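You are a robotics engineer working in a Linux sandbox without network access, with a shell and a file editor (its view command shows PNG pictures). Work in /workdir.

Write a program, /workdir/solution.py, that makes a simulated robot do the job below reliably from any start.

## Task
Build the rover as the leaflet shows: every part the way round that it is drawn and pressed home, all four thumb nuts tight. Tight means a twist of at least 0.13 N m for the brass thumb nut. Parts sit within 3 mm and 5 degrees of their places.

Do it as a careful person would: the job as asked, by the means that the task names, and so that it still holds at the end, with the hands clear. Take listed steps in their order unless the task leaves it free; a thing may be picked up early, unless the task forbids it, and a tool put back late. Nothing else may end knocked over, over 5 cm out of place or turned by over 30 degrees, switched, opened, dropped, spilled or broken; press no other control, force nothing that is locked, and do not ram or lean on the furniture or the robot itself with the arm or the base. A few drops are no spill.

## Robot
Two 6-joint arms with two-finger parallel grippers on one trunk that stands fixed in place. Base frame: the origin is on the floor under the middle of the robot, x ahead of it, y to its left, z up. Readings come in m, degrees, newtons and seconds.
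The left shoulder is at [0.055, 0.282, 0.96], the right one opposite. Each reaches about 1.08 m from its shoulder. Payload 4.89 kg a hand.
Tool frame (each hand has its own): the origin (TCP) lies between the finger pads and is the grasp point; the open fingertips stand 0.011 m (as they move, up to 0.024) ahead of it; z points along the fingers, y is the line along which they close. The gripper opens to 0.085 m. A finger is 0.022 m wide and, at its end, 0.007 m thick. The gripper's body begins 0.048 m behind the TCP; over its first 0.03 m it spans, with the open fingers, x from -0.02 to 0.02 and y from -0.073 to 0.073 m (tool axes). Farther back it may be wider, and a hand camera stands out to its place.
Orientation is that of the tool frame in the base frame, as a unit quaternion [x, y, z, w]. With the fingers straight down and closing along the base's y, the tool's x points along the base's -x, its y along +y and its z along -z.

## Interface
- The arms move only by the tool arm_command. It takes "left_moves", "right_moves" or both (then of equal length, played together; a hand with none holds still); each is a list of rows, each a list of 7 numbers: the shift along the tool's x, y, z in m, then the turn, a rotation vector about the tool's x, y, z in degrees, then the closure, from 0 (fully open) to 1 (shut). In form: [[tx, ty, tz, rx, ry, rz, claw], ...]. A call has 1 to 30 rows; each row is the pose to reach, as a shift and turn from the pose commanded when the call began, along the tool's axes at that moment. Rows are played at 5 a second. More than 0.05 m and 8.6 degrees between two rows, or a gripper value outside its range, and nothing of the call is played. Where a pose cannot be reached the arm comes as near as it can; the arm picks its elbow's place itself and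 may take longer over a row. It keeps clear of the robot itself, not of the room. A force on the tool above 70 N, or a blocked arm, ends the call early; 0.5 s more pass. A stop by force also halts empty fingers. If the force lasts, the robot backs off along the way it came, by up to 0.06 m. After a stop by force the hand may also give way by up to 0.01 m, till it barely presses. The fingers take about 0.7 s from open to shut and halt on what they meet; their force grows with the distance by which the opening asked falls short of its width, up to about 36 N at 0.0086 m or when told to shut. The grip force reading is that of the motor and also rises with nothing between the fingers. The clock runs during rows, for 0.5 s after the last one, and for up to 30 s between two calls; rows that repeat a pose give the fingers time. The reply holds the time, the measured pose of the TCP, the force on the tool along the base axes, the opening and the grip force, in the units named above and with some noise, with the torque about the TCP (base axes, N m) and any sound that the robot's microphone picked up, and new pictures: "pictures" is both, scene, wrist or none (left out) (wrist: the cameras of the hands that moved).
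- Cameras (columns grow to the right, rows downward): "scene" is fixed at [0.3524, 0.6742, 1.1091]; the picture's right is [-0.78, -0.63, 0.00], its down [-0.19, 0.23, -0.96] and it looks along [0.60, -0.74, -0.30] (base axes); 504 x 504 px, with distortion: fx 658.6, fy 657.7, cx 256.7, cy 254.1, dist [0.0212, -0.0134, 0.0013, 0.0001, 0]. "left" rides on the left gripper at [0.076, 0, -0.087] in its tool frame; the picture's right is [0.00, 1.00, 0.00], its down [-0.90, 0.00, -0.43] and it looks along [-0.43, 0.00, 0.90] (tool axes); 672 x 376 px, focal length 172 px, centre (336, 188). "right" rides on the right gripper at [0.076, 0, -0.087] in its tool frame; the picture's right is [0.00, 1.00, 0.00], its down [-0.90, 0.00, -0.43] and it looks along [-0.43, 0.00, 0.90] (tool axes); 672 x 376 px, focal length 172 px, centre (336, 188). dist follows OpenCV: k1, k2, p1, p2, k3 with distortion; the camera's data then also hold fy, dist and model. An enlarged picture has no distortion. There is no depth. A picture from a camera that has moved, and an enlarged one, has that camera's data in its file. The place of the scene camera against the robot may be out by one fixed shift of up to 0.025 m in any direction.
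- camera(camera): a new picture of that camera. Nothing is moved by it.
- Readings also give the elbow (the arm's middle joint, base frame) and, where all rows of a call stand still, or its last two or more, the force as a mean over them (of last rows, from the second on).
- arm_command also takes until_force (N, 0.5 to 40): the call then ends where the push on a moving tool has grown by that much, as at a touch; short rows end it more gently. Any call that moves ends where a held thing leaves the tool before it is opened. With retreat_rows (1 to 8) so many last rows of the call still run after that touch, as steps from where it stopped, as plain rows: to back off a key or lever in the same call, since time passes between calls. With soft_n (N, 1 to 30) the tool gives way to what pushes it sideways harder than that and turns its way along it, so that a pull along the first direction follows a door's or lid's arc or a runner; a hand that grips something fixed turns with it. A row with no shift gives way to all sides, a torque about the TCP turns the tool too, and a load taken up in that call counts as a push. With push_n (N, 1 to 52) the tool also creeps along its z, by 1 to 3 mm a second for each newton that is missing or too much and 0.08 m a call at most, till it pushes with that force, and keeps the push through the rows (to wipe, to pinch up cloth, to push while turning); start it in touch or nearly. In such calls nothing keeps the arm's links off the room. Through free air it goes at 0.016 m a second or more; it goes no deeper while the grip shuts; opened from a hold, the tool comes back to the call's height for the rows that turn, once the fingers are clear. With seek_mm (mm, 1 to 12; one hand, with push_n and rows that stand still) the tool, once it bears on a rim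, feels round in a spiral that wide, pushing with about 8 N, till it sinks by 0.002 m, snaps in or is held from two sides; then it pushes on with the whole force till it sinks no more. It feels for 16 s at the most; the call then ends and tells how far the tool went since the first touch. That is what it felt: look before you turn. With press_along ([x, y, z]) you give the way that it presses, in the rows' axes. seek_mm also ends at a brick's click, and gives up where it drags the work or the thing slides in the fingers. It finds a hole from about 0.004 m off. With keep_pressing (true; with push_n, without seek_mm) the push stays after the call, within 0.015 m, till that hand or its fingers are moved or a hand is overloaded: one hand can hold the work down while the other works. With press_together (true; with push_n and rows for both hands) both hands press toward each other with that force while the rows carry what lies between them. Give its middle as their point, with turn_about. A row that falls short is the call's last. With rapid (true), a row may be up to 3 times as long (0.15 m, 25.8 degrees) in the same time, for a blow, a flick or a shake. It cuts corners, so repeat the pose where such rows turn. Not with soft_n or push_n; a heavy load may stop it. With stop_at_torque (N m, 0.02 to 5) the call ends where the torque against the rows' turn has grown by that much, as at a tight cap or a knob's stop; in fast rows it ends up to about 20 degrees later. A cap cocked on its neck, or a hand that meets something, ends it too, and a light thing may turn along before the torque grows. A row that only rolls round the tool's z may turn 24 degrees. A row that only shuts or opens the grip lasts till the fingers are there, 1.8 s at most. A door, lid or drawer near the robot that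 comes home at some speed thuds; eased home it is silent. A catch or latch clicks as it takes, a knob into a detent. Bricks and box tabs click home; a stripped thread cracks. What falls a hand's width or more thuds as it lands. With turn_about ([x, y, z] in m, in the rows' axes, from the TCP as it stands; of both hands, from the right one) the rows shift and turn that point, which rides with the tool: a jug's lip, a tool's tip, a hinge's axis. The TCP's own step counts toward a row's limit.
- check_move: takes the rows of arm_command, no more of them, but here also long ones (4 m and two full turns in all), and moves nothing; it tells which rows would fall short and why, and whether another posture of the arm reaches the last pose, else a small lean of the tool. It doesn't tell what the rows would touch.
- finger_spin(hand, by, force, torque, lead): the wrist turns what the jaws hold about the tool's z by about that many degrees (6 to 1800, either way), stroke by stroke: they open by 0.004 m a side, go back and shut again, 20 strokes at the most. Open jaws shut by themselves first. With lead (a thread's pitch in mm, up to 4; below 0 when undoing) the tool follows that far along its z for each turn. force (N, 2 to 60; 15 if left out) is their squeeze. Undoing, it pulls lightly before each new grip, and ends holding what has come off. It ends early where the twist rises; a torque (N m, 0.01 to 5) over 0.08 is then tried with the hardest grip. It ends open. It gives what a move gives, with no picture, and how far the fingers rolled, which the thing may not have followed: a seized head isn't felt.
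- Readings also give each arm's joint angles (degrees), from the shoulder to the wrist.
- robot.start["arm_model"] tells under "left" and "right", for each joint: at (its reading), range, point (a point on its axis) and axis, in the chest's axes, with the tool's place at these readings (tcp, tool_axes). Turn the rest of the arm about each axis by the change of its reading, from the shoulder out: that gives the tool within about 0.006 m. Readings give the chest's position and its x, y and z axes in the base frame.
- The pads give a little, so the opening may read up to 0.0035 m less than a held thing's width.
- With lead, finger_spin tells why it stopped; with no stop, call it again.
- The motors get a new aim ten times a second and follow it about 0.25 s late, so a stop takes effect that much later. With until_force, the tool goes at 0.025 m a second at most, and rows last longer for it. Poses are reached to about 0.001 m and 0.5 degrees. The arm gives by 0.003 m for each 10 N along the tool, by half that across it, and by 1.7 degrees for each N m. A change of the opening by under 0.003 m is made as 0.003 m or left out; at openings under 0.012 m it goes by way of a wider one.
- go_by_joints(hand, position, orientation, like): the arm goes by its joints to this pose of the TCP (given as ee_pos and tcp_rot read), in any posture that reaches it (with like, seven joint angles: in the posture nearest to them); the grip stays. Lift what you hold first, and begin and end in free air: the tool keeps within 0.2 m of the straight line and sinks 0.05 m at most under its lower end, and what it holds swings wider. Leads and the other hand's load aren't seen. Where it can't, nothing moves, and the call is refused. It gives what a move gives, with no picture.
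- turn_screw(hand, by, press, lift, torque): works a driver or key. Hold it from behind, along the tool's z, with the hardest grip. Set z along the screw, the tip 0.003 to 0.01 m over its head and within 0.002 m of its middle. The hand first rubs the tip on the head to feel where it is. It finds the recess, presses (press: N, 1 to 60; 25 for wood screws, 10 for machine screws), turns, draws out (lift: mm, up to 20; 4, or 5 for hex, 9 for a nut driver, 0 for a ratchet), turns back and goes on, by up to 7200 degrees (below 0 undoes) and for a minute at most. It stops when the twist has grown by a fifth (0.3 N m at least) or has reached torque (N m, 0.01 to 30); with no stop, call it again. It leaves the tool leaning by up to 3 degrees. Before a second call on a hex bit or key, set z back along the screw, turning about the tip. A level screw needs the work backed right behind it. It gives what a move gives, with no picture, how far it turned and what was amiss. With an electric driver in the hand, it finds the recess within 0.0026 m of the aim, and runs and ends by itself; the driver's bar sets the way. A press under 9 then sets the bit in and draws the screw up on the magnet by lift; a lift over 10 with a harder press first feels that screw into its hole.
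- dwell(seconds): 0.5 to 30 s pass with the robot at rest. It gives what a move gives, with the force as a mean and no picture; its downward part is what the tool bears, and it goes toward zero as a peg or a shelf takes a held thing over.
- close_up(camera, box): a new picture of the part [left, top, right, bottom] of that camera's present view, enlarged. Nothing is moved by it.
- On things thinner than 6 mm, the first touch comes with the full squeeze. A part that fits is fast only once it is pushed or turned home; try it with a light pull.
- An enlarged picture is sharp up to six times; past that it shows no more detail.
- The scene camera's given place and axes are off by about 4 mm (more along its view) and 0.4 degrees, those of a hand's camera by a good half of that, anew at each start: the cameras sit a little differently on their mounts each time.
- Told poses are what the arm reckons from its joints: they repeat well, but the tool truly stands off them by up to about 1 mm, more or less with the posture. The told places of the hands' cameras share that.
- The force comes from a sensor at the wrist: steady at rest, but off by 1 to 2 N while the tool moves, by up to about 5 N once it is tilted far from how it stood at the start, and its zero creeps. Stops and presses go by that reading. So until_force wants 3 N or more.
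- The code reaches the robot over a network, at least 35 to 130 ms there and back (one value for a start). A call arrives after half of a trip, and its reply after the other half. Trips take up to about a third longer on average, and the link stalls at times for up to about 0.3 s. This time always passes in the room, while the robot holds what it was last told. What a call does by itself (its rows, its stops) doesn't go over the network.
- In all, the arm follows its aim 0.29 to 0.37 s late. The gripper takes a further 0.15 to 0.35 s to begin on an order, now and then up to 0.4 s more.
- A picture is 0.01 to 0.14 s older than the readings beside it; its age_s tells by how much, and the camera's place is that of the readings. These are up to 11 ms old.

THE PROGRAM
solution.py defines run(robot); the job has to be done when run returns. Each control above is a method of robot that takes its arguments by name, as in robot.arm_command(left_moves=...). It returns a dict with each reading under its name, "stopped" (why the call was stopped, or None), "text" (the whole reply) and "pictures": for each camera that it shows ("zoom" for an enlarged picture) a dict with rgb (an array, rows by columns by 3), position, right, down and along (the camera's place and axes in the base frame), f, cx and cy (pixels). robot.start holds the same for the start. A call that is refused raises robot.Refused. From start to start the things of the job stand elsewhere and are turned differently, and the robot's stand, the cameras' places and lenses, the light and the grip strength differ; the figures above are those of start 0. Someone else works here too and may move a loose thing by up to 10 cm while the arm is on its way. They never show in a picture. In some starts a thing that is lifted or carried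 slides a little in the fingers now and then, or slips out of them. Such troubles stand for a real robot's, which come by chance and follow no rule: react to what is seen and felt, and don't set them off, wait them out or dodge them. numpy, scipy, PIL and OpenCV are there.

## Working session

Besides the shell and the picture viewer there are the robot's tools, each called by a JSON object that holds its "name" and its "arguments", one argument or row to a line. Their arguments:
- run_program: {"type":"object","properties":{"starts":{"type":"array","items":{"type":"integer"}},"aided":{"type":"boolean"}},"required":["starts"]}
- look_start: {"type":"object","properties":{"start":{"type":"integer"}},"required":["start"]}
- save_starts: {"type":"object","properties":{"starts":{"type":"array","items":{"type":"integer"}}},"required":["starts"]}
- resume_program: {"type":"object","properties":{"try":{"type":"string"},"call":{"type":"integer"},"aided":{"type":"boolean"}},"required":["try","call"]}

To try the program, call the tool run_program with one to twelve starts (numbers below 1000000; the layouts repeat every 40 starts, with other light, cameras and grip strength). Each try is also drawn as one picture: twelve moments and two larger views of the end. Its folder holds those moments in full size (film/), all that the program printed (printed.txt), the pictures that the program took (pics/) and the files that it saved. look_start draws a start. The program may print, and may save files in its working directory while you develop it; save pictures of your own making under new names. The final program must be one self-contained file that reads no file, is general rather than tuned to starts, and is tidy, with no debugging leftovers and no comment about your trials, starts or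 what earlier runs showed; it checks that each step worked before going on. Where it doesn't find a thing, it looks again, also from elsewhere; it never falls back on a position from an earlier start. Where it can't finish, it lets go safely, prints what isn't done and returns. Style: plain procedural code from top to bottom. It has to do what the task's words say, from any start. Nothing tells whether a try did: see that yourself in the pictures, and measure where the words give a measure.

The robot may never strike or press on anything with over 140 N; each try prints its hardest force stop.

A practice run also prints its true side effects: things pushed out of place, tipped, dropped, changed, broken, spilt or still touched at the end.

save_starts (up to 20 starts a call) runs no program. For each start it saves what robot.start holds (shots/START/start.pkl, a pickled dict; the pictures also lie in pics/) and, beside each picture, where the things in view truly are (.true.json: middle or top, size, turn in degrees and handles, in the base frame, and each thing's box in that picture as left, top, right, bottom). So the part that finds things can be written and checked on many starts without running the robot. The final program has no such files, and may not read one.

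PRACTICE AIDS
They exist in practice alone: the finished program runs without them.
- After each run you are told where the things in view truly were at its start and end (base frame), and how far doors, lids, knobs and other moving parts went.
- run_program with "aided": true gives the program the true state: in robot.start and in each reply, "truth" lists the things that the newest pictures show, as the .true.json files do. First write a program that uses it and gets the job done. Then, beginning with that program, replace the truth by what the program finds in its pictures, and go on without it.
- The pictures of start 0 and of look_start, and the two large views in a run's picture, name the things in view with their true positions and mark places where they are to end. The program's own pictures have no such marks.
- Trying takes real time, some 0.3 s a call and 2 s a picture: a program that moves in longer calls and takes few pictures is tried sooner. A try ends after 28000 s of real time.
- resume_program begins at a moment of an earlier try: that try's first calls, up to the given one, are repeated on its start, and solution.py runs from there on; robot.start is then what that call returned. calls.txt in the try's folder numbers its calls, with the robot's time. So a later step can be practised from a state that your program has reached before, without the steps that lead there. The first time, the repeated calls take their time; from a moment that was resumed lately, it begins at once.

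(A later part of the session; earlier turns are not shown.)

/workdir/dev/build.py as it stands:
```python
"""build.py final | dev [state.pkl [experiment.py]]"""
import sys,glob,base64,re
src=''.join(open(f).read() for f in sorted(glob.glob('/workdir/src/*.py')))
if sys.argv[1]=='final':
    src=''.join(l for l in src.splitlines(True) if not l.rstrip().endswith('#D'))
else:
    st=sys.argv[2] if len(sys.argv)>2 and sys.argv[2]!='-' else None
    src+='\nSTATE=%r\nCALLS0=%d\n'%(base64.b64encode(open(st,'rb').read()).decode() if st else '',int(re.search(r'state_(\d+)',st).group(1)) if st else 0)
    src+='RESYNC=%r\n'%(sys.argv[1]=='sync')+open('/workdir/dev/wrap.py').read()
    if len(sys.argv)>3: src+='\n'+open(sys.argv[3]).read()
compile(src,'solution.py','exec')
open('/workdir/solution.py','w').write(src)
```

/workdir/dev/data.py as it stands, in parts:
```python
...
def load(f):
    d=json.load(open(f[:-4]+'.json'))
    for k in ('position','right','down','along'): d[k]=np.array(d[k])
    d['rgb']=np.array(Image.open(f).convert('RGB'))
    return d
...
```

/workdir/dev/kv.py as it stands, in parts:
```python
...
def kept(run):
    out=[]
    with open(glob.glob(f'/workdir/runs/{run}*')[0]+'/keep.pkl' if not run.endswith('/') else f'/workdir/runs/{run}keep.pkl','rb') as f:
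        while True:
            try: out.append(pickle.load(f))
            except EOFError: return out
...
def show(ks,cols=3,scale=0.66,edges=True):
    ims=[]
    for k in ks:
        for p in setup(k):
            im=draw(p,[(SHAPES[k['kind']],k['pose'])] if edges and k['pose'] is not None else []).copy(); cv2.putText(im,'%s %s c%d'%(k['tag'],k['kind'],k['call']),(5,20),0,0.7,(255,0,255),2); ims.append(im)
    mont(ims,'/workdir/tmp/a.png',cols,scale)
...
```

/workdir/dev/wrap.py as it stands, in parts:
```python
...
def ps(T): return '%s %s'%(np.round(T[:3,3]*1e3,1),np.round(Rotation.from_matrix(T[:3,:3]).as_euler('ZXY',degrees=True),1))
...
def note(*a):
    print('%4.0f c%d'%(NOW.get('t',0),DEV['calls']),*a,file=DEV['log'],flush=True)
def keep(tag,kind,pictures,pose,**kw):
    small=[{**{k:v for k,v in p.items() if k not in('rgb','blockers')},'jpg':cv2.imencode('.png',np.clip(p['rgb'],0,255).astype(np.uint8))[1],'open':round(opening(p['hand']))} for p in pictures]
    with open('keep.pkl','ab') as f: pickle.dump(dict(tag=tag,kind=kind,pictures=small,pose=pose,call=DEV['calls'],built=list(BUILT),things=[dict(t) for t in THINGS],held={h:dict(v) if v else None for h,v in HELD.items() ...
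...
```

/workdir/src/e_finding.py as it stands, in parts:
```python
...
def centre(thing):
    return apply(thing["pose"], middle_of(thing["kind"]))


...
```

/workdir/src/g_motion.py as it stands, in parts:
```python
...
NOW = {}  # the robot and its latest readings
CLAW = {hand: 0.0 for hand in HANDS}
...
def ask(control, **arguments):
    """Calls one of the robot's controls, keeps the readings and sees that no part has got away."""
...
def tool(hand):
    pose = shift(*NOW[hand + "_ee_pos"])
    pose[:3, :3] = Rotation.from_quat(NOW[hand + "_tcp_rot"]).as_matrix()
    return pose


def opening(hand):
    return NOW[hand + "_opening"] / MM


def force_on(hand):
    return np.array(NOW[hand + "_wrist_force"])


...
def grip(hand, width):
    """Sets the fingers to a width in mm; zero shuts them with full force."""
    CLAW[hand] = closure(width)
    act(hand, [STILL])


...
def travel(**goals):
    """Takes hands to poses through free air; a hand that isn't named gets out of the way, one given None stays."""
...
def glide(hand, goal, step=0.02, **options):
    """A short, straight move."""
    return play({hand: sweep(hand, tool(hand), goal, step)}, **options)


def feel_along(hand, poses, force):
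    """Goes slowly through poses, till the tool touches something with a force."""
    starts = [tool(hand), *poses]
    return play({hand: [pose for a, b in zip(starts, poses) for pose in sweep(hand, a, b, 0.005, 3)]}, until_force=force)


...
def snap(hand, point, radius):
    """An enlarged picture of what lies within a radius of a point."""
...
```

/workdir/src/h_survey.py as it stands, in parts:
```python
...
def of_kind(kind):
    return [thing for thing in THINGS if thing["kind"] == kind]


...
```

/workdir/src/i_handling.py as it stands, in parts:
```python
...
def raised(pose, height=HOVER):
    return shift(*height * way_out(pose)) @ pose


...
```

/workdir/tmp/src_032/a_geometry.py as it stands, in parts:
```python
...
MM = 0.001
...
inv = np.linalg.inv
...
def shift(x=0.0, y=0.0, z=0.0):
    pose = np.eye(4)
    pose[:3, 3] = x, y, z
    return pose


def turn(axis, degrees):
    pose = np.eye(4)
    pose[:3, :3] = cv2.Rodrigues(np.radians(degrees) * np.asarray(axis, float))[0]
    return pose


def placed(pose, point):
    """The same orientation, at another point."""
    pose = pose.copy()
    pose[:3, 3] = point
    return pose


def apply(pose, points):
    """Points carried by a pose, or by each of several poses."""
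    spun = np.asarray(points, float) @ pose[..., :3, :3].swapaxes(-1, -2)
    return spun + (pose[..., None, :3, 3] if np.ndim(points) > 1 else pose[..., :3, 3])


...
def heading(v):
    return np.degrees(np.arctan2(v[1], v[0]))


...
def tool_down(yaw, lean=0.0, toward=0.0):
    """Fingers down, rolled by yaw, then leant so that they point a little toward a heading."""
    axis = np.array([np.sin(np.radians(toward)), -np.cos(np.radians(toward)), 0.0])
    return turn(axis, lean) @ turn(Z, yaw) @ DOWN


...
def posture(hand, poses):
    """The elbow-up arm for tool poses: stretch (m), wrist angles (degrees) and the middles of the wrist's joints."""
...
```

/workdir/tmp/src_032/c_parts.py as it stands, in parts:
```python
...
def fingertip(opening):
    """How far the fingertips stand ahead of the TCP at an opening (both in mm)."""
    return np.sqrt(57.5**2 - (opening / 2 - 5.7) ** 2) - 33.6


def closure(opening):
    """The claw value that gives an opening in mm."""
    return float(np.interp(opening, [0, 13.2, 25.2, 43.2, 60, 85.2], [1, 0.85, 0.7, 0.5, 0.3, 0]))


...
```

```bash
cd /workdir && for r in runs/034* runs/035*; do echo == $r; grep -v "^ *$" $r/log.txt | cut -c1-220 | tail -22; done
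```

```text
== runs/034_start17
  84 c57 examine spacer [777.5  47.  757.7] [-3.9  1.4 86.2] -> [778.3  48.5 758.3] [-4.6  0.  90. ] [0.09]
  84 c57 spacer [824.4 159.2 760.1] [-8.5  0.3 -0.2] False
  84 c57 spacer [608.9 191.8 759.5] [15.5  0.   0. ] False
  84 c57 spacer [605.1 291.8 759.5] [ 4.4 -0.   0. ] False
  88 c61 examine spacer [605.1 291.8 759.5] [ 4.4 -0.   0. ] -> [605.  291.6 759.2] [ 7.7 -0.   0. ] [0.53 0.53]
  88 c61 mode 1 [ -51.1 -129.7   19.2] [97.8  0.  -0. ]
  88 c61 plan left [  0.    0.  -21.9] [-90.   0.   0.]
  88 c61 steadying right room -95 tilt 20 [inf]
  88 c61 Traceback (most recent call last):
  File "solution.py", line 2206, in run
    NOW.update(robot.start,robot=Spy(robot),leaflet=ground_of(of_kind('leaflet'))); experiment(**extra)
                                                                                    ~~~~~~~~~~^^^^^^^^^
  File "solution.py", line 2229, in experiment
    hold_down(spots,centre(thing),24,[OTHER[hand]])
    ~~~~~~~~~^^^^^^^^^^^^^^^^^^^^^^^^^^^^^^^^^^^^^^
  File "solution.py", line 1830, in hold_down
    helper, pose = steadying(spots, point, hands)
                   ~~~~~~~~~^^^^^^^^^^^^^^^^^^^^^
  File "solution.py", line 1824, in steadying
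    raise Trouble("the work cannot be held down")
<run_path>.Trouble: the work cannot be held down
  88 c61 END cpu 51 real 240
== runs/034_start25
  76 c52 spacer [707.4 356.  762.4] [-7.9 -1.3 -0.2] False
  76 c52 spacer [765.3 233.9 763.7] [-12.7  -3.5   1.4] True
  76 c52 spacer [720.3 201.9 746.9] [77.6 16.  90.3] False
  76 c52 spacer [982.4 435.4 753.6] [-1.8 -0.   0. ] False
  83 c56 examine spacer [765.3 233.9 763.7] [-12.7  -3.5   1.4] -> [765.7 233.5 760.7] [ 1.6 -7.   0.1] [0.49 0.48 0.49]
  83 c56 mode 1 [106.7 -69.   20.7] [91.4 -7.   0.1]
  83 c56 plan left [  0.    0.  -16.9] [-90.   0.   0.]
  83 c56 steadying right room -42 tilt 20 [inf]
  83 c56 Traceback (most recent call last):
  File "solution.py", line 2206, in run
    NOW.update(robot.start,robot=Spy(robot),leaflet=ground_of(of_kind('leaflet'))); experiment(**extra)
                                                                                    ~~~~~~~~~~^^^^^^^^^
  File "solution.py", line 2229, in experiment
    hold_down(spots,centre(thing),24,[OTHER[hand]])
    ~~~~~~~~~^^^^^^^^^^^^^^^^^^^^^^^^^^^^^^^^^^^^^^
  File "solution.py", line 1830, in hold_down
    helper, pose = steadying(spots, point, hands)
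                   ~~~~~~~~~^^^^^^^^^^^^^^^^^^^^^
  File "solution.py", line 1824, in steadying
    raise Trouble("the work cannot be held down")
<run_path>.Trouble: the work cannot be held down
  83 c56 END cpu 52 real 231
== runs/034_start57
  37 c44 spacer [606.2 289.8 761. ] [21.3 -0.1  0.6] False
  37 c44 spacer [599.2 253.8 763. ] [ 5.  -0.2  7.1] True
  37 c44 spacer [609.3 189.3 760.3] [ 7.6 -0.5  0.5] False
  37 c44 spacer [824.5 158.2 760.1] [ 9.5 -0.8 -0.4] False
  73 c48 examine spacer [599.2 253.8 763. ] [ 5.  -0.2  7.1] -> [598.6 255.  761.1] [-2.6 -0.8  6.7] [0.49 0.44 0.49]
  73 c48 mode 0 [ -16.3 -137.    21.1] [87.2 -0.8  6.7]
  73 c48 plan left [  0.    0.  -21.9] [90.  0.  0.]
  73 c48 steadying right room -96 tilt 20 [inf]
  73 c48 Traceback (most recent call last):
  File "solution.py", line 2206, in run
    NOW.update(robot.start,robot=Spy(robot),leaflet=ground_of(of_kind('leaflet'))); experiment(**extra)
                                                                                    ~~~~~~~~~~^^^^^^^^^
  File "solution.py", line 2229, in experiment
    hold_down(spots,centre(thing),24,[OTHER[hand]])
    ~~~~~~~~~^^^^^^^^^^^^^^^^^^^^^^^^^^^^^^^^^^^^^^
  File "solution.py", line 1830, in hold_down
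    helper, pose = steadying(spots, point, hands)
                   ~~~~~~~~~^^^^^^^^^^^^^^^^^^^^^
  File "solution.py", line 1824, in steadying
    raise Trouble("the work cannot be held down")
<run_path>.Trouble: the work cannot be held down
  73 c48 END cpu 50 real 207
== runs/034_start65
  69 c48 spacer [707.9 356.7 761.9] [12.8 -0.   0.9] False
  69 c48 spacer [981.3 434.1 755. ] [-9.4 -0.   1.7] False
  69 c48 spacer [722.  202.  751.4] [77.3 -7.  90.5] False
  69 c48 spacer [765.6 234.1 759.5] [ 5.6 -6.7  0.6] True
  74 c52 examine spacer [765.6 234.1 759.5] [ 5.6 -6.7  0.6] -> [765.6 233.9 759.9] [ 4.8 -6.8  0.6] [0.49 0.48 0.49]
  74 c52 mode 1 [106.8 -69.3  19.9] [94.9 -6.8  0.6]
  74 c52 plan left [  0.    0.  -16.9] [-90.   0.   0.]
  74 c52 steadying right room -42 tilt 20 [inf]
  74 c52 Traceback (most recent call last):
  File "solution.py", line 2206, in run
    NOW.update(robot.start,robot=Spy(robot),leaflet=ground_of(of_kind('leaflet'))); experiment(**extra)
                                                                                    ~~~~~~~~~~^^^^^^^^^
  File "solution.py", line 2229, in experiment
    hold_down(spots,centre(thing),24,[OTHER[hand]])
    ~~~~~~~~~^^^^^^^^^^^^^^^^^^^^^^^^^^^^^^^^^^^^^^
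  File "solution.py", line 1830, in hold_down
    helper, pose = steadying(spots, point, hands)
                   ~~~~~~~~~^^^^^^^^^^^^^^^^^^^^^
  File "solution.py", line 1824, in steadying
    raise Trouble("the work cannot be held down")
<run_path>.Trouble: the work cannot be held down
  74 c52 END cpu 46 real 214
== runs/035_start17
  98 c66   > dwell {'seconds': 1} 
  98 c66 gripped [605.2 291.2 781. ] [ 89.7  -0.1 179.9] [-0.3 -0.3  0.6] [0.05, -0.03, 0.01] 12.5
 100 c68   >  {'left_moves': 2, 'until_force': 15} F[0.6, 0.2, 0.2] T[-0.05, 0.08, -0.02] o12.5 
 101 c69   > dwell {'seconds': 1} 
 101 c69 tilt 15 2 [595.9 291.1 780.8] [  89.9  -15.1 -179.9] [0.5 0.2 0.1] [-0.04, 0.06, -0.01] 12.5
 102 c71   >  {'left_moves': 2, 'until_force': 15} F[1.1, 1.1, 0.8] T[-0.16, 0.16, -0.1] o12.5 
 104 c72   > dwell {'seconds': 1} 
 104 c72 tilt 30 4 [588.  291.  780.6] [ 89.7 -30.1 179.7] [1.2 0.9 0.8] [-0.14, 0.17, -0.08] 12.5
 105 c74   >  {'left_moves': 2, 'until_force': 15} F[1.2, 0.8, 1.7] T[-0.09, 0.23, -0.12] o12.5 
 106 c75   > dwell {'seconds': 1} 
 106 c75 tilt 45 6 [580.9 291.9 777.4] [ 89.8 -45.1 179.9] [1.3 0.9 1.7] [-0.1, 0.22, -0.13] 12.5
 109 c77   >  {'left_moves': 8, 'until_force': 15} F[-1.2, 0.0, -0.6] T[0.03, -0.1, -0.01] o12.5 
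 110 c78   > dwell {'seconds': 1} 
 110 c78 tilt -15 7 [613.2 291.  786.9] [ 89.9  15.  179.9] [-1.  -0.1 -0.5] [0.04, -0.07, -0.01] 12.5
 112 c80   >  {'left_moves': 2, 'until_force': 15} F[-0.5, 0.0, -0.6] T[0.01, -0.08, -0.01] o12.5 
 113 c81   > dwell {'seconds': 1} 
 113 c81 tilt 0 8 [606.2 291.1 789.2] [  89.4   -0.  -179.8] [-0.5 -0.1 -0.3] [0.02, -0.07, -0.01] 12.5
 114 c83   >  {'left_moves': 1, 'until_force': 15} F[-0.2, 0.3, -0.3] T[-0.04, -0.02, -0.01] o12.5 
 116 c84   > dwell {'seconds': 1} 
 116 c84 tilt 0 16 [604.7 291.2 796.4] [ 89.8  -0.3 179.7] [-0.1  0.1 -0.4] [-0.01, 0.0, -0.01] 12.5
 116 c85 end 12.5
 116 c85 END cpu 52 real 349
== runs/035_start57
  36 c44 rover in stock [751.    2.5 740. ] [-94.4  -0.    0. ] [0.6  0.52]
  36 c44 stock tan 47 lea 36 whi 23 cha 47 dec 41 whe 67 whe 51 red 54 blu 54 bat 51 boa 29 bum 62 sen 49 lam 51 nut 51 nut 50 nut 50 nut 50 spa 46 spa 46 spa 41 spa 37 | doubtful
  72 c48 examine spacer [599.3 254.3 763.3] [ 5.4 -0.1  7.3] -> [598.6 255.3 760.1] [-5.1 -0.8  6.9] [0.47 0.47 0.47]
  72 c48 === MARK rim cpu 47 real 199
  72 c48 mode 0 [ -16.8 -136.4   20.1] [84.5 -0.8  6.9] [-1.   -0.01 -0.  ]
  81 c51   >  {'left_moves': 8, 'until_force': 6} F[0.0, -0.4, -0.1] T[0.06, 0.0, 0.01] o24.0 
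  82 c52   > dwell {'seconds': 1} 
  85 c54   > dwell {'seconds': 1} 
  85 c54 gripped [600.8 255.7 783. ] [-89.4  -6.2 180. ] [-5.6 -0.7  1. ] [0.07, -0.78, 0.01] 15.6
  89 c57   > dwell {'seconds': 1} 
  89 c57 up8 [600.5 255.3 790.9] [-89.3  -5.7 179.9] [-2.  -0.3  5.7] [0.07, 0.24, -0.04] 14.5
  94 c59   > dwell {'seconds': 4} 
  94 c59 wait [601.2 255.8 790.8] [-89.4  -7.5 180. ] [-4.9  0.4  2.2] [0.63, 0.39, -0.13] 14.5
 102 c61   > dwell {'seconds': 8} heard: thud
 102 c61 wait [601.1 255.6 790.1] [ -89.3   -6.6 -180. ] [-7.   0.6 12.2] [-0.1, 2.14, -0.08] 13.899999999999999
 105 c63   >  {'left_moves': 5} F[0.1, -0.3, -0.3] T[0.02, 0.02, 0.01] o0.0 stopped in row 5: the held thing left the tool
 107 c64   > dwell {'seconds': 1} 
 107 c64 up16 [602.5 255.4 798.4] [ -89.4   -7.  -180. ] [ 0.7 -0.2 -0.3] [0.03, 0.13, 0.01] 0.0
 112 c66   > dwell {'seconds': 4} 
 112 c66 wait [602.5 255.4 798.4] [-89.4  -7.1 180. ] [ 0.5 -0.2 -0.6] [0.04, 0.11, 0.01] 0.0
 112 c67 end 0.0
 112 c67 END cpu 48 real 351
== runs/035_start97
  71 c48 examine spacer [606.4 290.8 761.9] [-9.2  0.3  2.6] -> [605.7 290.9 758.8] [ 2.4 -0.   0. ] [0.51 0.5  0.5 ]
  77 c52 examine spacer [600.  254.7 756.6] [15.2 -3.9 -2.7] -> [598.5 255.1 760.8] [-1.7 -0.4  6.8] [0.33 0.41 0.46]
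  83 c56 examine spacer [598.5 255.1 760.8] [-1.7 -0.4  6.8] -> [598.5 254.9 760.7] [-2.6 -0.4  6.7] [0.45 0.42 0.45]
  83 c56 === MARK rim cpu 52 real 235
  83 c56 mode 0 [ -15.1 -136.7   20.7] [87.5 -0.4  6.7] [-1.  0. -0.]
  91 c59   >  {'left_moves': 8, 'until_force': 6} F[0.3, -0.3, 0.0] T[0.04, 0.04, 0.01] o24.0 
  92 c60   > dwell {'seconds': 1} 
  96 c62   > dwell {'seconds': 1} 
  96 c62 gripped [599.3 255.6 783.1] [-90.   -6.7 179.9] [-4.9 -0.5  0.9] [0.07, -0.56, 0.0] 16.0
  99 c65   > dwell {'seconds': 1} 
  99 c65 up8 [602.  254.8 791.3] [ -90.    -5.6 -179.9] [ 1.9 -1.3 -1.1] [0.2, -0.43, -0.02] 14.0
 104 c67   > dwell {'seconds': 4} 
 104 c67 wait [601.1 255.3 791.1] [-90.  -7. 180.] [-4.7 -0.1 18.5] [-0.14, 2.85, -0.16] 14.0
 112 c69   > dwell {'seconds': 8} 
 112 c69 wait [602.1 255.1 790.5] [ -90.2   -5.3 -179.9] [-2.8 -1.   8. ] [0.15, 0.1, -0.04] 14.0
 114 c71   >  {'left_moves': 5} F[0.2, -0.6, -0.2] T[0.08, 0.03, 0.0] o0.0 stopped in row 5: the held thing left the tool
 115 c72   > dwell {'seconds': 1} stops so far: 1, the hardest at 70 N | stopped: the force on the tool passed its limit at 70 N (the readings are from after the stop)
 115 c72 up16 [601.1 255.7 797.4] [ -90.2   -6.4 -179.9] [-6.2 -1.6 12.1] [0.08, 0.42, 0.07] 0.0
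 120 c74   > dwell {'seconds': 4} stops so far: 1, the hardest at 70 N
 120 c74 wait [600.7 255.7 798.6] [ -90.2   -6.4 -179.9] [-0.1 -0.6 -0.3] [0.06, -0.02, 0.0] 0.0
 120 c75 end 0.0
 120 c75 END cpu 53 real 620
```

```bash
cd /workdir && grep -n "spacer" runs/030_start65/log.txt | cut -c1-200 | head -30; echo; grep -n "spacer" runs/033_start57/log.txt | cut -c1-200 | head -12
```

```text
188: 410 c276 examine spacer [708.8 357.3 764.8] [-3.7 -0.   0.2] -> [706.  357.2 758.4] [-4.  0.  0.] [0.45 0.45 0.46]
190: 419 c278 pick spacer left width 12.9 26.9 last look [-0.3 -0.   0.1] [-0.  0.  0.] 0.41
194: 427 c283 hold spacer [-0.4 -0.1 -0.1] [-0.  -0.1 -0.1] 0.45 slid [ 0.6 -0.1 -1.7] [-0.  -0.1 -1. ] 0.47
203: 437 c291 === MARK spacer cpu 128 real 715
204: 443 c295 examine spacer [980.8 434.2 755.6] [-34.5  -1.3   1.4] -> [982.  435.8 754. ] [-18.6  -0.    0. ] [0.49 0.49 0.49]
206: 458 c297 pick spacer left width 12.9 26.9 last look [0. 0. 0.] [-0.  0.  0.] 0.42
210: 467 c302 hold spacer [ 0.3 -0.1 -0. ] [ 0.  -0.1 -0.2] 0.50 slid [ 0.4 -0.1 -0.2] [ 0.  -0.  -0.3] 0.51
219: 477 c310 === MARK spacer cpu 144 real 768
220: 535 c326 examine spacer [721.1 202.8 747.1] [-155.6   86.4  140. ] -> [720.3 202.5 746.2] [-100.7   78.4  -91.8] [0.4  0.4  0.41]
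222: 552 c328 pick spacer right width 12.9 26.9 last look [ 1.8 -0.2  0.2] [-0.  0.  0.] 0.30
226: 562 c333 hold spacer [-0.7 -0.8 -0.1] [0.1 0.1 1.8] 0.52 slid [ 1.2 -0.8 -2.3] [-0.1 -0.   3.1] 0.58
235: 571 c341 === MARK spacer cpu 197 real 915
236: 600 c353 TROUBLE the spacer was not found
240: 650 c384 in seat? spacer [ 0.  -1.4 -5.8] [-3.4 -5.6  6. ] 0.04
241: 678 c396 TROUBLE the spacer was not found
245: 726 c427 in seat? spacer [ 0.2 -1.   4. ] [ 2.8 -2.  -2. ] 0.03
246: 756 c439 TROUBLE the spacer was not found
250: 808 c470 in seat? spacer [-0.4 -0.9  2.4] [ -9.4   2.  -13.5] 0.02
251: 837 c482 TROUBLE the spacer was not found
255: 888 c513 in seat? spacer [0.5 1.3 4. ] [2.6 2.7 1. ] 0.03
256: 894 c517 examine spacer [ 707.  -165.   752.6] [ 92.   88.3 -92.1] -> [ 705.4 -164.4  753.4] [ 95.   54.3 -95.4] [0.17]
257: 894 c517 TROUBLE the spacer is not where it was
261: 932 c548 in seat? spacer [-0.6  0.9  3.7] [5.8 4.2 2.6] 0.03
262: 938 c552 examine spacer [761.6 230.6 762. ] [11.8  0.9 -3. ] -> [763.3 231.5 761.6] [ 12.7   0.6 -13.6] [0.5  0.49 0.5 ]
264: 946 c554 pick spacer left width 12.9 26.9 last look [ 0.2 -0.3  0.1] [-0.  0.  0.] 0.42
268: 951 c557 TROUBLE the spacer slipped in the fingers
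272: 972 c588 in seat? spacer [0.4 0.3 4.4] [ 4.4 -0.2 -3.7] 0.03
273:1010 c598 examine spacer [781.5 220.3 747.6] [103.1  72.3  69.8] -> [781.9 219.7 745.9] [174.4  90.    0. ] [0.42 0.42 0.42]
275:1020 c600 pick spacer left width 12.9 26.9 last look [ 0.3 -0.   0.2] [-0.  0.  0.] 0.37
278:1030 c605 hold spacer [-0.1 -0.1  0. ] [ 0.1 -0.   0.6] 0.48 slid [ 1.6 -0.  -2. ] [0.1 0.  2.6] 0.50

5:  75 c49 examine spacer [609.6 190.3 760.5] [-13.1   1.   -0.5] -> [609.2 191.1 758.8] [-4.4 -0.   0. ] [0.49 0.5  0.49]
162: 393 c232 examine spacer [605.9 292.5 760.6] [ 3.5 -0.4  0.1] -> [605.8 291.2 758.2] [1.4 0.  0. ] [0.5 0.5 0.5]
164: 399 c234 pick spacer left width 12.9 26.9 last look [0.3 0.3 0.1] [-0.  0.  0.] 0.46
168: 408 c239 hold spacer [-0.1 -0.3  0. ] [-0.  -0.  -0.1] 0.39 slid [ 1.3 -0.3 -2.1] [ 0.  -0.  -0.9] 0.43
177: 417 c247 === MARK spacer cpu 114 real 772
178: 423 c251 examine spacer [600.2 255.6 764.5] [-1.2  1.2  4.8] -> [596.  256.1 761.2] [ 8.7  8.9 -4.3] [0.12 0.47 0.47]
180: 431 c253 pick spacer left width 12.9 26.9 last look [ 0.4 -0.3  0.1] [-0.  0.  0.] 0.42
186: 440 c258 TROUBLE the spacer slipped in the fingers
190: 465 c289 examine spacer [ 920.2 -165.9  747.6] [86.6  9.3 93. ] -> [ 920.2 -165.9  747.4] [92.8 12.2 84. ] [0.11]
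191: 471 c293 in seat? spacer [-0.2  1.2 -1. ] [-3.1  1.9 -1.7] 0.06
192: 471 c293 in seat? spacer [0.4 2.2 6.3] [ 0.4 -3.9 -1.5] 0.04
193: 471 c293 in seat? spacer [0.3 4.9 2.2] [6.2 7.4 3.3] 0.03
```

```bash
cd /workdir && sed -n 262,273p runs/030_start65/log.txt | cut -c1-240; echo; sed -n 178,188p runs/033_start57/log.txt | cut -c1-240; ls runs/030_start65; python - <<'E'
import json,glob
for s in (17,25):
    for f in sorted(glob.glob(f'/workdir/shots/{s}/pics/*true.json'))[:1]:
        d=json.load(open(f))
        things=d if isinstance(d,list) else d.get('things',d)
        for t in things:
            if 'spacer' in str(t.get('name','')) or 'tray' in str(t.get('name','')): print(s,t)
E
```

```text
 938 c552 examine spacer [761.6 230.6 762. ] [11.8  0.9 -3. ] -> [763.3 231.5 761.6] [ 12.7   0.6 -13.6] [0.5  0.49 0.5 ]
 938 c552 plan left 3.3 24 tilts [14, 0] [  0.    0.  -20.9] [-90.   0.   0.]
 946 c554 pick spacer left width 12.9 26.9 last look [ 0.2 -0.3  0.1] [-0.  0.  0.] 0.42
 948 c555   >  {'left_moves': 8, 'until_force': 6} F[-0.6, -1.2, 0.0] T[0.13, -0.08, 0.03] o26.7 
 950 c556 gripped [ 0.1 -0.9 -0.2] [ 0.1  0.5 -0. ] 13.2
 951 c557   >  {'left_moves': 3} F[-0.7, -0.9, -0.4] T[0.11, -0.11, 0.01] o0.0 stopped in row 2: the held thing left the tool
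 951 c557 TROUBLE the spacer slipped in the fingers
 951 c557 === MARK trouble cpu 434 real 1495
 958 c584 rover in stock [800.7  79.8 740. ] [-15.7  -0.   -0. ] [0.51 0.51]
 958 c584 stock tan 39 lea 39 whi 29 cha 100 dec 44 boa 35 sen 53 lam 39 nut 54 nut 53 nut 52 nut 46
 972 c588 in seat? spacer [0.4 0.3 4.4] [ 4.4 -0.2 -3.7] 0.03
1010 c598 examine spacer [781.5 220.3 747.6] [103.1  72.3  69.8] -> [781.9 219.7 745.9] [174.4  90.    0. ] [0.42 0.42 0.42]

 423 c251 examine spacer [600.2 255.6 764.5] [-1.2  1.2  4.8] -> [596.  256.1 761.2] [ 8.7  8.9 -4.3] [0.12 0.47 0.47]
 423 c251 plan left 2.6 37 tilts [10, 0] [  0.    0.  -21.9] [-90.   0.   0.]
 431 c253 pick spacer left width 12.9 26.9 last look [ 0.4 -0.3  0.1] [-0.  0.  0.] 0.42
 434 c254   >  {'left_moves': 8, 'until_force': 6} F[-0.6, -1.0, -0.5] T[0.16, -0.09, -0.01] o26.9 
 435 c255 gripped [-0.2 -1.   0.1] [-0.  -1.  -0.1] 13.299999999999999
 436 c256 === MARK held cpu 118 real 795
 438 c257   >  {'left_moves': 12, 'rapid': True} F[0.7, -0.6, 0.1] T[0.08, 0.1, -0.01] o0.0 heard: thud | stopped in row 6: the held thing left the tool
 440 c258   > dwell {'seconds': 1} heard: thud, thud
 440 c258 TROUBLE the spacer slipped in the fingers
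 440 c258 === MARK trouble cpu 118 real 805
 448 c285 rover in stock [755.4  -0.3 740.1] [-94.4  -0.   -0. ] [0.58 0.58]
calls.txt
film
film.png
keep.pkl
log.txt
pics
printed.txt
solution.py
state_1037.pkl
state_1073.pkl
state_1082.pkl
state_1093.pkl
state_1102.pkl
state_114.pkl
state_1149.pkl
state_1150.pkl
state_1190.pkl
state_1213.pkl
state_1222.pkl
state_123.pkl
state_1235.pkl
state_136.pkl
state_145.pkl
state_158.pkl
state_167.pkl
state_183.pkl
state_227.pkl
state_245.pkl
state_254.pkl
state_272.pkl
state_281.pkl
state_291.pkl
state_300.pkl
state_310.pkl
state_331.pkl
state_341.pkl
state_353.pkl
state_396.pkl
state_42.pkl
state_439.pkl
state_482.pkl
state_517.pkl
state_557.pkl
state_56.pkl
state_645.pkl
state_65.pkl
state_655.pkl
state_664.pkl
state_673.pkl
state_682.pkl
state_718.pkl
state_727.pkl
state_771.pkl
state_807.pkl
state_83.pkl
state_830.pkl
state_868.pkl
state_877.pkl
state_92.pkl
state_921.pkl
state_965.pkl
17 {'name': 'white spacer', 'centre': [0.609, 0.191, 0.759], 'size': [0.012, 0.012, 0.028], 'yaw': 100.0, 'tilt': 0, 'foot_top_z': [0.745, 0.773], 'box': [324, 165, 331, 174]}
17 {'name': 'white spacer', 'centre': [0.595, 0.255, 0.761], 'size': [0.012, 0.012, 0.028], 'yaw': -23.0, 'tilt': 6, 'foot_top_z': [0.746, 0.776], 'box': [354, 159, 361, 168]}
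17 {'name': 'white spacer', 'centre': [0.606, 0.291, 0.759], 'size': [0.012, 0.012, 0.028], 'yaw': 179.0, 'tilt': 0, 'foot_top_z': [0.745, 0.773], 'box': [369, 163, 378, 173]}
17 {'name': 'white spacer', 'centre': [0.825, 0.159, 0.759], 'size': [0.012, 0.012, 0.028], 'yaw': -60.0, 'tilt': 0, 'foot_top_z': [0.745, 0.773], 'box': [314, 239, 320, 250]}
25 {'name': 'white spacer', 'centre': [0.706, 0.357, 0.759], 'size': [0.012, 0.012, 0.028], 'yaw': 112.0, 'tilt': 0, 'foot_top_z': [0.745, 0.773], 'box': [312, 190, 319, 201]}
25 {'name': 'white spacer', 'centre': [0.721, 0.202, 0.746], 'size': [0.012, 0.012, 0.028], 'yaw': 78.0, 'tilt': 90, 'foot_top_z': [0.74, 0.752], 'box': [241, 194, 256, 202]}
25 {'name': 'white spacer', 'centre': [0.983, 0.435, 0.754], 'size': [0.012, 0.012, 0.028], 'yaw': 159.0, 'tilt': 0, 'foot_top_z': [0.74, 0.768], 'box': [346, 276, 351, 286]}
25 {'name': 'white spacer', 'centre': [0.766, 0.233, 0.761], 'size': [0.012, 0.012, 0.028], 'yaw': 158.0, 'tilt': 7, 'foot_top_z': [0.746, 0.776]}
```

```bash
cd /workdir && cat > dev/x4.py <<'E'
MODE=0
def experiment(thing):
    tray=of_kind('white tray')[0]
    local=apply(inv(tray["pose"]), centre(thing))
    axis=int(np.argmax(abs(local[:2]) - [0.1083, 0.1383])); out=tray['pose'][:3,axis]*np.sign(local[axis]); along=np.cross(Z,out)
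    local[axis]=np.sign(local[axis])*[0.1083,0.1383][axis]
    base=apply(tray['pose'],local); base[2]=0.775   # top of the spacer, over the rim's line
    hand='left'; pics=[]
    def look(tag,t=0.5):
        ask('dwell',seconds=t); note(tag,ps(tool(hand)),force_on(hand),NOW[hand+'_torque'],opening(hand)); pics.append(snap(hand,base-0.012*Z,0.045))
    def at(yaw,width,depth,off=0):
        return min([placed(tool_down(yaw+a),base+off+Z*(fingertip(width)-depth)*MM) for a in (0,180)],key=lambda g:abs(posture(hand,g)['roll']))
    try:
      if MODE==0:   # shove with the inside of an open finger: along the rim, then across
        for name,d in (('along',along),('back',-along),('in',-out),('out',out)):
            g=at(heading(d)+90,22,5)
            CLAW[hand]=closure(22)
            travel(**{hand:raised(g)}); feel_along(hand,[g],6); look(name+' 0')
            for k in (8,13):
                feel_along(hand,[shift(*d*k*MM)@g],20); look('%s %d'%(name,k))
            glide(hand,g); glide(hand,raised(g))
      if MODE==1:   # light grip, twist
        g=at(heading(out),12,6)
        CLAW[hand]=closure(22)
        travel(**{hand:raised(g)}); feel_along(hand,[g],6); look('open')
        grip(hand,10.5); look('light')
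        glide(hand,shift(0,0,0.003)@g,0.002); look('up3')
        for a in (40,-40,40,-40,0):
            glide(hand,shift(0,0,0.004)@g@turn(Z,a),stop_at_torque=0.4); look('twist %d'%a)
        glide(hand,shift(0,0,0.010)@g,0.002); look('up10',2)
      if MODE==2:   # shallow firm grip, small lift, wait
        g=at(heading(out),12,6)
        CLAW[hand]=closure(22)
        travel(**{hand:raised(g)}); feel_along(hand,[g],6); look('open')
        grip(hand,0); look('firm')
        glide(hand,shift(0,0,0.005)@g,0.002); look('up5'); look('wait',5); look('wait',10)
        glide(hand,shift(0,0,0.010)@g,0.002); look('up10'); look('wait',5); look('wait',10)
    finally:
        keep('x','spacer',pics,thing['pose'])
E
python dev/build.py dev runs/035_start57/state_48.pkl dev/x4.py; cat dev/kv.py | head -40; grep -n "def tool_down" -A8 src/a_geometry.py
```

```text
from core import *
def kept(run):
    out=[]
    with open(glob.glob(f'/workdir/runs/{run}*')[0]+'/keep.pkl' if not run.endswith('/') else f'/workdir/runs/{run}keep.pkl','rb') as f:
        while True:
            try: out.append(pickle.load(f))
            except EOFError: return out
def setup(k):
    CORRECTION.update(k['corr']); THINGS[:]=k['things']; HELD.update(k['held'])
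    SHAPES['chassis']=chassis_shape()+[s for kk,t in k['built'] for s in moved(SHAPES[kk],t)]; corners_of.cache_clear()
    return [{**p,'rgb':cv2.imdecode(p['jpg'],1).astype(np.float32),'blockers':[(gripper_shape(p['open']),p['camera']@inv(MOUNT))]} for p in k['pictures']]
def show(ks,cols=3,scale=0.66,edges=True):
    ims=[]
    for k in ks:
        for p in setup(k):
            im=draw(p,[(SHAPES[k['kind']],k['pose'])] if edges and k['pose'] is not None else []).copy(); cv2.putText(im,'%s %s c%d'%(k['tag'],k['kind'],k['call']),(5,20),0,0.7,(255,0,255),2); ims.append(im)
    mont(ims,'/workdir/tmp/a.png',cols,scale)
if __name__=='__main__':
    K=kept(sys.argv[1]+'/'); a,b=int(sys.argv[2]),int(sys.argv[3]); tags=sys.argv[4].split(',') if len(sys.argv)>4 else None
    show([k for k in K if a<=k['call']<=b and (not tags or k['tag'] in tags)])
76:def tool_down(yaw, lean=0.0, toward=0.0):
77-    """Fingers down, rolled by yaw, then leant so that they point a little toward a heading."""
78-    axis = np.array([np.sin(np.radians(toward)), -np.cos(np.radians(toward)), 0.0])
79-    return turn(axis, lean) @ turn(Z, yaw) @ DOWN
80-
81-
82-# ---------------------------------------------------------------- arm kinematics
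83-
84-HANDS = ("left", "right")
```

{"name": "resume_program", "arguments": {
  "try": "035_start57",
  "call": 48
}}

```text
start 57: the program ran to its end; ended at 124 s after 48 calls; force stops 6, the hardest at 70 N; side effects: none; picture: runs/036_start57/film.png
truly, at the start (base frame, m): rover chassis middle [0.751, 0.003, 0.767], turned 85.0 degrees; orange nine volt battery middle [0.653, 0.33, 0.753], turned -78.0 degrees; white spacer middle [0.609, 0.191, 0.759], turned 100.0 degrees; white spacer middle [0.598, 0.255, 0.761], turned -23.0 degrees; white spacer middle [0.606, 0.291, 0.759], turned 179.0 degrees; white spacer middle [0.825, 0.159, 0.759], turned -60.0 degrees; teal deck middle [0.809, 0.272, 0.764], turned 172.0 degrees; red-ended gear motor middle [0.657, 0.162, 0.756], turned -90.0 degrees; rover wheel middle [0.657, 0.218, 0.773], turned -97.0 degrees; blue-ended gear motor middle [0.644, -0.189, 0.756], turned -80.0 degrees; rover wheel middle [0.657, -0.258, 0.773], turned -89.0 degrees; red bumper middle [0.652, -0.122, 0.747], turned 156.0 degrees; brass thumb nut middle [0.823, -0.159, 0.745], turned 117.0 degrees; brass thumb nut middle [0.807, -0.211, 0.75], turned 67.0 degrees; brass thumb nut middle [0.77, -0.313, 0.75], turned 51.0 degrees; brass thumb nut middle [0.846, -0.369, 0.75], turned 128.0 degrees
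truly, at the end (base frame, m): rover chassis middle [0.751, 0.003, 0.767], turned 85.0 degrees; orange nine volt battery middle [0.655, 0.332, 0.753], turned -81.0 degrees; white spacer middle [0.609, 0.194, 0.759], turned 90.0 degrees; white spacer middle [0.602, 0.258, 0.759], turned -23.0 degrees; white spacer middle [0.611, 0.294, 0.759], turned 173.0 degrees; white spacer middle [0.816, 0.161, 0.759], turned -58.0 degrees; teal deck middle [0.804, 0.273, 0.764], turned 172.0 degrees; red-ended gear motor middle [0.656, 0.161, 0.756], turned -89.0 degrees; rover wheel middle [0.662, 0.226, 0.773], turned -2.0 degrees; blue-ended gear motor middle [0.644, -0.189, 0.756], turned -80.0 degrees; rover wheel middle [0.657, -0.258, 0.773], turned -89.0 degrees; red bumper middle [0.652, -0.122, 0.747], turned 156.0 degrees; brass thumb nut middle [0.823, -0.159, 0.745], turned 117.0 degrees; brass thumb nut middle [0.807, -0.211, 0.75], turned 67.0 degrees; brass thumb nut middle [0.77, -0.313, 0.75], turned 51.0 degrees; brass thumb nut middle [0.846, -0.369, 0.75], turned 128.0 degrees
```

```bash
cd /workdir && cut -c1-200 runs/036_start57/log.txt | grep -v dwell; cd dev && python - <<'E'
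from kv import *
show(kept('036_start57/'),4,0.5,False)
E
```

```text
  77 c50   >  {'left_moves': 8, 'until_force': 6} F[0.5, 0.2, -0.8] T[-0.03, 0.06, 0.0] o21.9 
  78 c51 along 0 [597.  255.4 793.2] [   0.3    0.3 -179.7] [ 0.5 -0.2 -0.7] [0.03, 0.08, -0.01] 21.9
  79 c53   >  {'left_moves': 2, 'until_force': 20} F[0.3, 0.1, -0.8] T[0.02, 0.05, 0.01] o21.9 
  80 c54 along 8 [596.9 246.7 794.5] [  0.5  -0.1 179.8] [ 0.2  0.4 -0.7] [-0.03, 0.02, 0.0] 21.9
  81 c56   >  {'left_moves': 1, 'until_force': 20} F[0.1, 0.5, -0.4] T[-0.08, 0.04, -0.01] o21.9 
  82 c57 along 13 [596.7 242.6 793.4] [  0.5  -0.1 179.8] [-0.1 -0.1 -0.3] [0.01, 0.0, -0.02] 21.9
  89 c62   >  {'left_moves': 8, 'until_force': 6} F[0.1, -0.3, 0.3] T[0.04, 0.0, 0.02] o21.9 
  90 c63 back 0 [596.7 255.2 793.1] [  0.3  -0.1 179.9] [-0.2  0.   0.4] [0.02, -0.04, 0.02] 21.9
  91 c65   >  {'left_moves': 2, 'until_force': 20} F[0.2, -1.0, -0.4] T[0.13, 0.05, 0.01] o21.9 stops so far: 1, the hardest at 70 N | stopped in row 2: the force on the tool passed its limit at 70 N 
  92 c66 back 8 [595.5 260.6 794.6] [   0.3    0.  -179.5] [ 0.1 -1.2 -0.3] [0.17, 0.03, 0.0] 21.9
  94 c68   >  {'left_moves': 2, 'until_force': 20} F[1.6, -0.4, 1.1] T[0.07, 0.16, 0.0] o21.9 stops so far: 1, the hardest at 70 N | stopped in row 2
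  95 c69 back 13 [596.6 264.1 796.9] [  0.2  -0.5 179.8] [ 8.4 -5.   5.8] [0.32, 0.7, -0.01] 22.4
  96 c71   >  {'left_moves': 1} F[-0.6, -0.1, 0.3] T[0.03, -0.08, 0.0] o21.9 stops so far: 2, the hardest at 70 N | stopped in row 1: the force on the tool passed its limit at 70 N (the readings are f
  97 c72   >  {'left_moves': 2} F[0.4, -0.5, -0.4] T[0.07, 0.06, -0.01] o21.9 stops so far: 2, the hardest at 70 N
 100 c73   >  {'left_moves': 9, 'rapid': True} F[-0.3, 0.5, -0.5] T[-0.07, -0.01, 0.02] o21.9 stops so far: 2, the hardest at 70 N
 102 c74   >  {'left_moves': 8, 'until_force': 6} F[-2.1, -0.4, 3.0] T[0.07, -0.11, 0.0] o21.9 stops so far: 2, the hardest at 70 N | stopped in row 8
 103 c75 in 0 [596.7 254.8 796.7] [ -89.4   -0.2 -180. ] [-1.8 -0.3  0.3] [0.04, -0.05, 0.01] 21.6
 105 c77   >  {'left_moves': 2, 'until_force': 20} F[3.1, -0.1, 6.8] T[0.04, 0.5, 0.0] o22.4 stops so far: 3, the hardest at 70 N | stopped in row 2: the force on the tool passed its limit at 70 N (th
 106 c78 in 8 [605.8 255.8 796.1] [-89.8   0.2 180. ] [ 0.1 -0.4  0. ] [0.07, 0.02, -0.02] 21.9
 108 c80   >  {'left_moves': 1, 'until_force': 20} F[-4.3, -0.1, 7.9] T[0.04, 0.28, -0.01] o23.6 stops so far: 4, the hardest at 70 N
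 108 c81 in 13 [608.6 255.5 796.2] [ -89.8   -0.7 -179.9] [-4.3  0.   7.7] [-0.02, 0.5, 0.03] 21.9
 110 c83   >  {'left_moves': 1} F[2.4, -0.5, 5.9] T[0.07, 0.5, 0.0] o21.9 stops so far: 6, the hardest at 70 N | stopped in row 1: the force on the tool passed its limit at 70 N (the readings are from
 111 c84   >  {'left_moves': 2} F[0.2, 0.2, -0.6] T[-0.01, 0.02, -0.01] o21.9 stops so far: 6, the hardest at 70 N
 113 c85   >  {'left_moves': 4, 'rapid': True} F[0.3, -0.6, -0.1] T[0.08, 0.05, 0.01] o21.9 stops so far: 6, the hardest at 70 N
 115 c86   >  {'left_moves': 8, 'until_force': 6} F[-2.8, 0.0, 4.7] T[0.04, 0.05, 0.02] o21.6 stops so far: 6, the hardest at 70 N | stopped in row 8
 116 c87 out 0 [596.8 255.3 797.1] [ -89.8    0.2 -179.7] [-0.3 -0.2 -0.6] [0.03, -0.02, -0.01] 21.9
 118 c89   >  {'left_moves': 2, 'until_force': 20} F[2.9, -0.8, 2.0] T[0.08, 0.25, -0.01] o22.4 stops so far: 6, the hardest at 70 N
 119 c90 out 8 [589.4 255.1 796.7] [-89.4   0.4 179.8] [-2.1 -0.2  9.5] [0.08, -0.3, 0.04] 21.9
 120 c92   >  {'left_moves': 2, 'until_force': 20} F[2.6, -0.4, 6.1] T[0.04, 0.23, 0.0] o22.4 stops so far: 6, the hardest at 70 N | stopped in row 2
 121 c93 out 13 [590.3 255.  796.3] [ -89.8   -0.3 -179.8] [-3.8  0.1 13.6] [0.11, -0.41, 0.06] 22.4
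 122 c95   >  {'left_moves': 1} F[3.3, -0.4, 4.9] T[0.09, 0.35, 0.02] o22.8 stops so far: 6, the hardest at 70 N
 124 c96   >  {'left_moves': 2} F[-0.3, -0.2, -0.6] T[0.04, -0.02, -0.01] o21.9 stops so far: 6, the hardest at 70 N
 124 c96 END cpu 2 real 396
```

View /workdir/tmp/a.png

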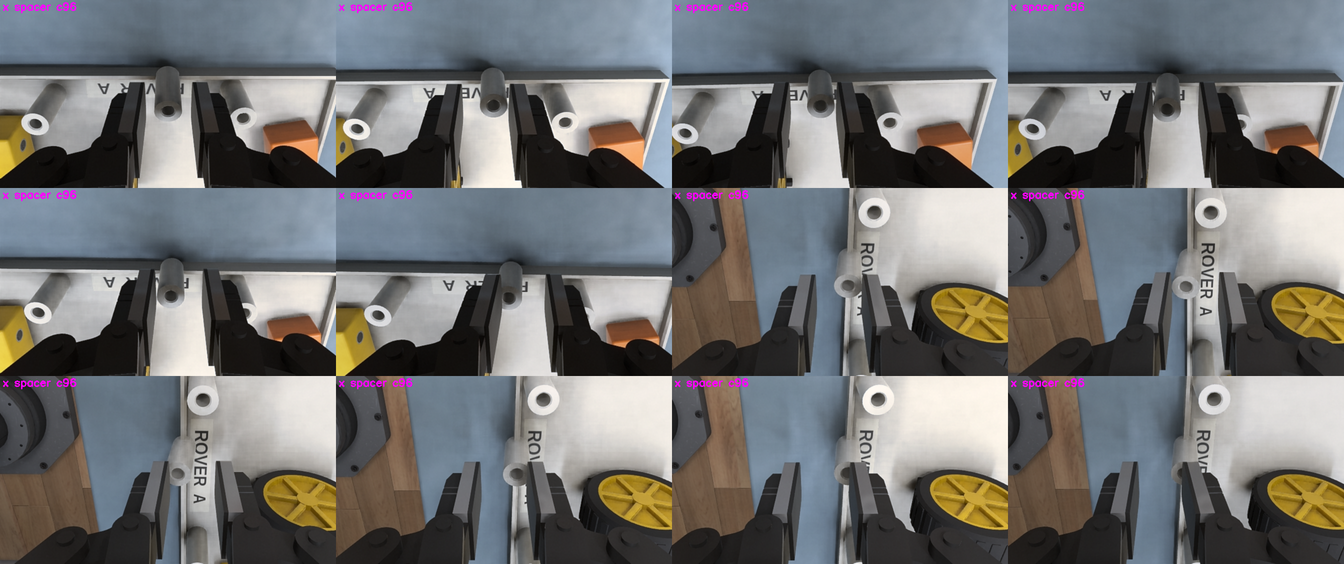

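```bash
cd /workdir && sed -i 's/^MODE=.*/MODE=1/' dev/x4.py && python dev/build.py dev runs/035_start57/state_48.pkl dev/x4.py
```

```text
(no output)
```

{"name": "resume_program", "arguments": {
  "try": "035_start57",
  "call": 48
}}

```text
start 57: the program ran to its end; ended at 104 s after 28 calls; force stops 5, the hardest at 70 N; side effects: none; picture: runs/037_start57/film.png
truly, at the start (base frame, m): rover chassis middle [0.751, 0.003, 0.767], turned 85.0 degrees; orange nine volt battery middle [0.653, 0.33, 0.753], turned -78.0 degrees; white spacer middle [0.609, 0.191, 0.759], turned 100.0 degrees; white spacer middle [0.598, 0.255, 0.761], turned -23.0 degrees; white spacer middle [0.606, 0.291, 0.759], turned 179.0 degrees; white spacer middle [0.825, 0.159, 0.759], turned -60.0 degrees; teal deck middle [0.809, 0.272, 0.764], turned 172.0 degrees; red-ended gear motor middle [0.657, 0.162, 0.756], turned -90.0 degrees; rover wheel middle [0.657, 0.218, 0.773], turned -97.0 degrees; blue-ended gear motor middle [0.644, -0.189, 0.756], turned -80.0 degrees; rover wheel middle [0.657, -0.258, 0.773], turned -89.0 degrees; red bumper middle [0.652, -0.122, 0.747], turned 156.0 degrees; brass thumb nut middle [0.823, -0.159, 0.745], turned 117.0 degrees; brass thumb nut middle [0.807, -0.211, 0.75], turned 67.0 degrees; brass thumb nut middle [0.77, -0.313, 0.75], turned 51.0 degrees; brass thumb nut middle [0.846, -0.369, 0.75], turned 128.0 degrees
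truly, at the end (base frame, m): rover chassis middle [0.751, 0.003, 0.767], turned 85.0 degrees; orange nine volt battery middle [0.637, 0.319, 0.753], turned -92.0 degrees; white spacer middle [0.606, 0.202, 0.759], turned 65.0 degrees; white spacer middle [0.598, 0.256, 0.759], turned -23.0 degrees; white spacer middle [0.623, 0.283, 0.751], turned 142.0 degrees; white spacer middle [0.79, 0.172, 0.751], turned 143.0 degrees; teal deck middle [0.799, 0.271, 0.764], turned 173.0 degrees; red-ended gear motor middle [0.649, 0.163, 0.756], turned -93.0 degrees; rover wheel middle [0.664, 0.226, 0.775], turned 61.0 degrees; blue-ended gear motor middle [0.644, -0.189, 0.756], turned -80.0 degrees; rover wheel middle [0.657, -0.258, 0.773], turned -89.0 degrees; red bumper middle [0.652, -0.122, 0.747], turned 156.0 degrees; brass thumb nut middle [0.823, -0.159, 0.745], turned 117.0 degrees; brass thumb nut middle [0.807, -0.211, 0.75], turned 67.0 degrees; brass thumb nut middle [0.77, -0.313, 0.75], turned 51.0 degrees; brass thumb nut middle [0.846, -0.369, 0.75], turned 128.0 degrees
```

```bash
cd /workdir && cut -c1-200 runs/037_start57/log.txt | grep -v dwell; cd dev && python - <<'E'
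from kv import *
show(kept('037_start57/'),3,0.5,False)
E
```

```text
  77 c50   >  {'left_moves': 8, 'until_force': 6} F[0.4, 0.3, -0.6] T[-0.04, 0.06, -0.01] o21.9 
  78 c51 open [596.9 255.7 792.8] [   0.3   -0.1 -180. ] [ 0.2  0.3 -0.3] [-0.04, 0.03, 0.0] 21.9
  79 c53   >  {'left_moves': 1} F[1.2, 0.0, 2.2] T[0.01, 0.1, -0.01] o14.5 stops so far: 1, the hardest at 70 N | stopped in row 1: the force on the tool passed its limit at 70 N (the readings are fro
  80 c54 light [596.7 255.8 792.7] [  0.3  -0.  179.9] [ 0.3 -1.1 -0.3] [0.16, 0.07, 0.03] 14.8
  82 c56   >  {'left_moves': 2} F[0.7, -0.6, 1.8] T[0.09, 0.08, -0.02] o9.2 stops so far: 1, the hardest at 70 N
  83 c57 up3 [594.5 255.3 797. ] [  0.3   0.2 180. ] [-4.2 -0.8  9.1] [0.1, 0.33, 0.04] 9.5
  85 c59   >  {'left_moves': 6, 'stop_at_torque': 0.4} F[-21.4, 6.2, 48.4] T[1.12, 0.92, 0.07] o9.2 stops so far: 2, the hardest at 70 N
  86 c60 twist 40 [598.4 255.9 797.9] [ -39.4   -0.1 -179.9] [ 7.8 -1.8  3.5] [0.12, 0.65, 0.01] 9.5
  88 c62   >  {'left_moves': 10, 'stop_at_torque': 0.4} F[3.7, 0.3, 1.5] T[-0.07, 0.38, 0.0] o9.5 stops so far: 3, the hardest at 70 N | stopped in row 7: the force on the tool passed its limit at 70 
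  89 c63 twist -40 [594.4 255.5 797. ] [  -4.8    0.1 -179.1] [-0.1 -0.9 11. ] [0.29, 0.67, 0.02] 9.2
  91 c65   >  {'left_moves': 5, 'stop_at_torque': 0.4} F[5.3, -1.5, 3.6] T[0.12, 0.5, 0.01] o9.5 stops so far: 4, the hardest at 70 N
  92 c66 twist 40 [596.6 255.3 797.3] [ -39.7    0.1 -179.9] [-10.7   3.   22.8] [0.69, 0.24, 0.05] 9.2
  95 c68   >  {'left_moves': 11, 'stop_at_torque': 0.4} F[-0.2, 2.3, 1.1] T[-0.18, -0.03, 0.0] o9.5 stops so far: 4, the hardest at 70 N
  96 c69 twist -40 [596.2 254.7 797.4] [  40.5   -0.1 -179.9] [-0.7 -1.6  4.5] [-0.05, 0.23, -0.04] 10.0
  99 c71   >  {'left_moves': 6, 'stop_at_torque': 0.4} F[-0.2, -0.6, 0.7] T[0.05, -0.01, 0.0] o9.2 stops so far: 5, the hardest at 70 N | stopped in row 6: the force on the tool passed its limit at 70
 100 c72 twist 0 [596.9 255.9 797.7] [  1.1  -0.  179.8] [ 0.1 -0.1  0. ] [0.0, 0.02, 0.01] 9.2
 101 c74   >  {'left_moves': 3} F[0.5, 0.1, -1.2] T[-0.01, 0.08, 0.02] o9.2 stops so far: 5, the hardest at 70 N
 104 c75 up10 [596.5 254.9 802.1] [   0.6    0.1 -179.7] [ 0.7 -0.2 -1.2] [0.03, 0.11, 0.02] 9.2
 104 c76 END cpu 2 real 98
```

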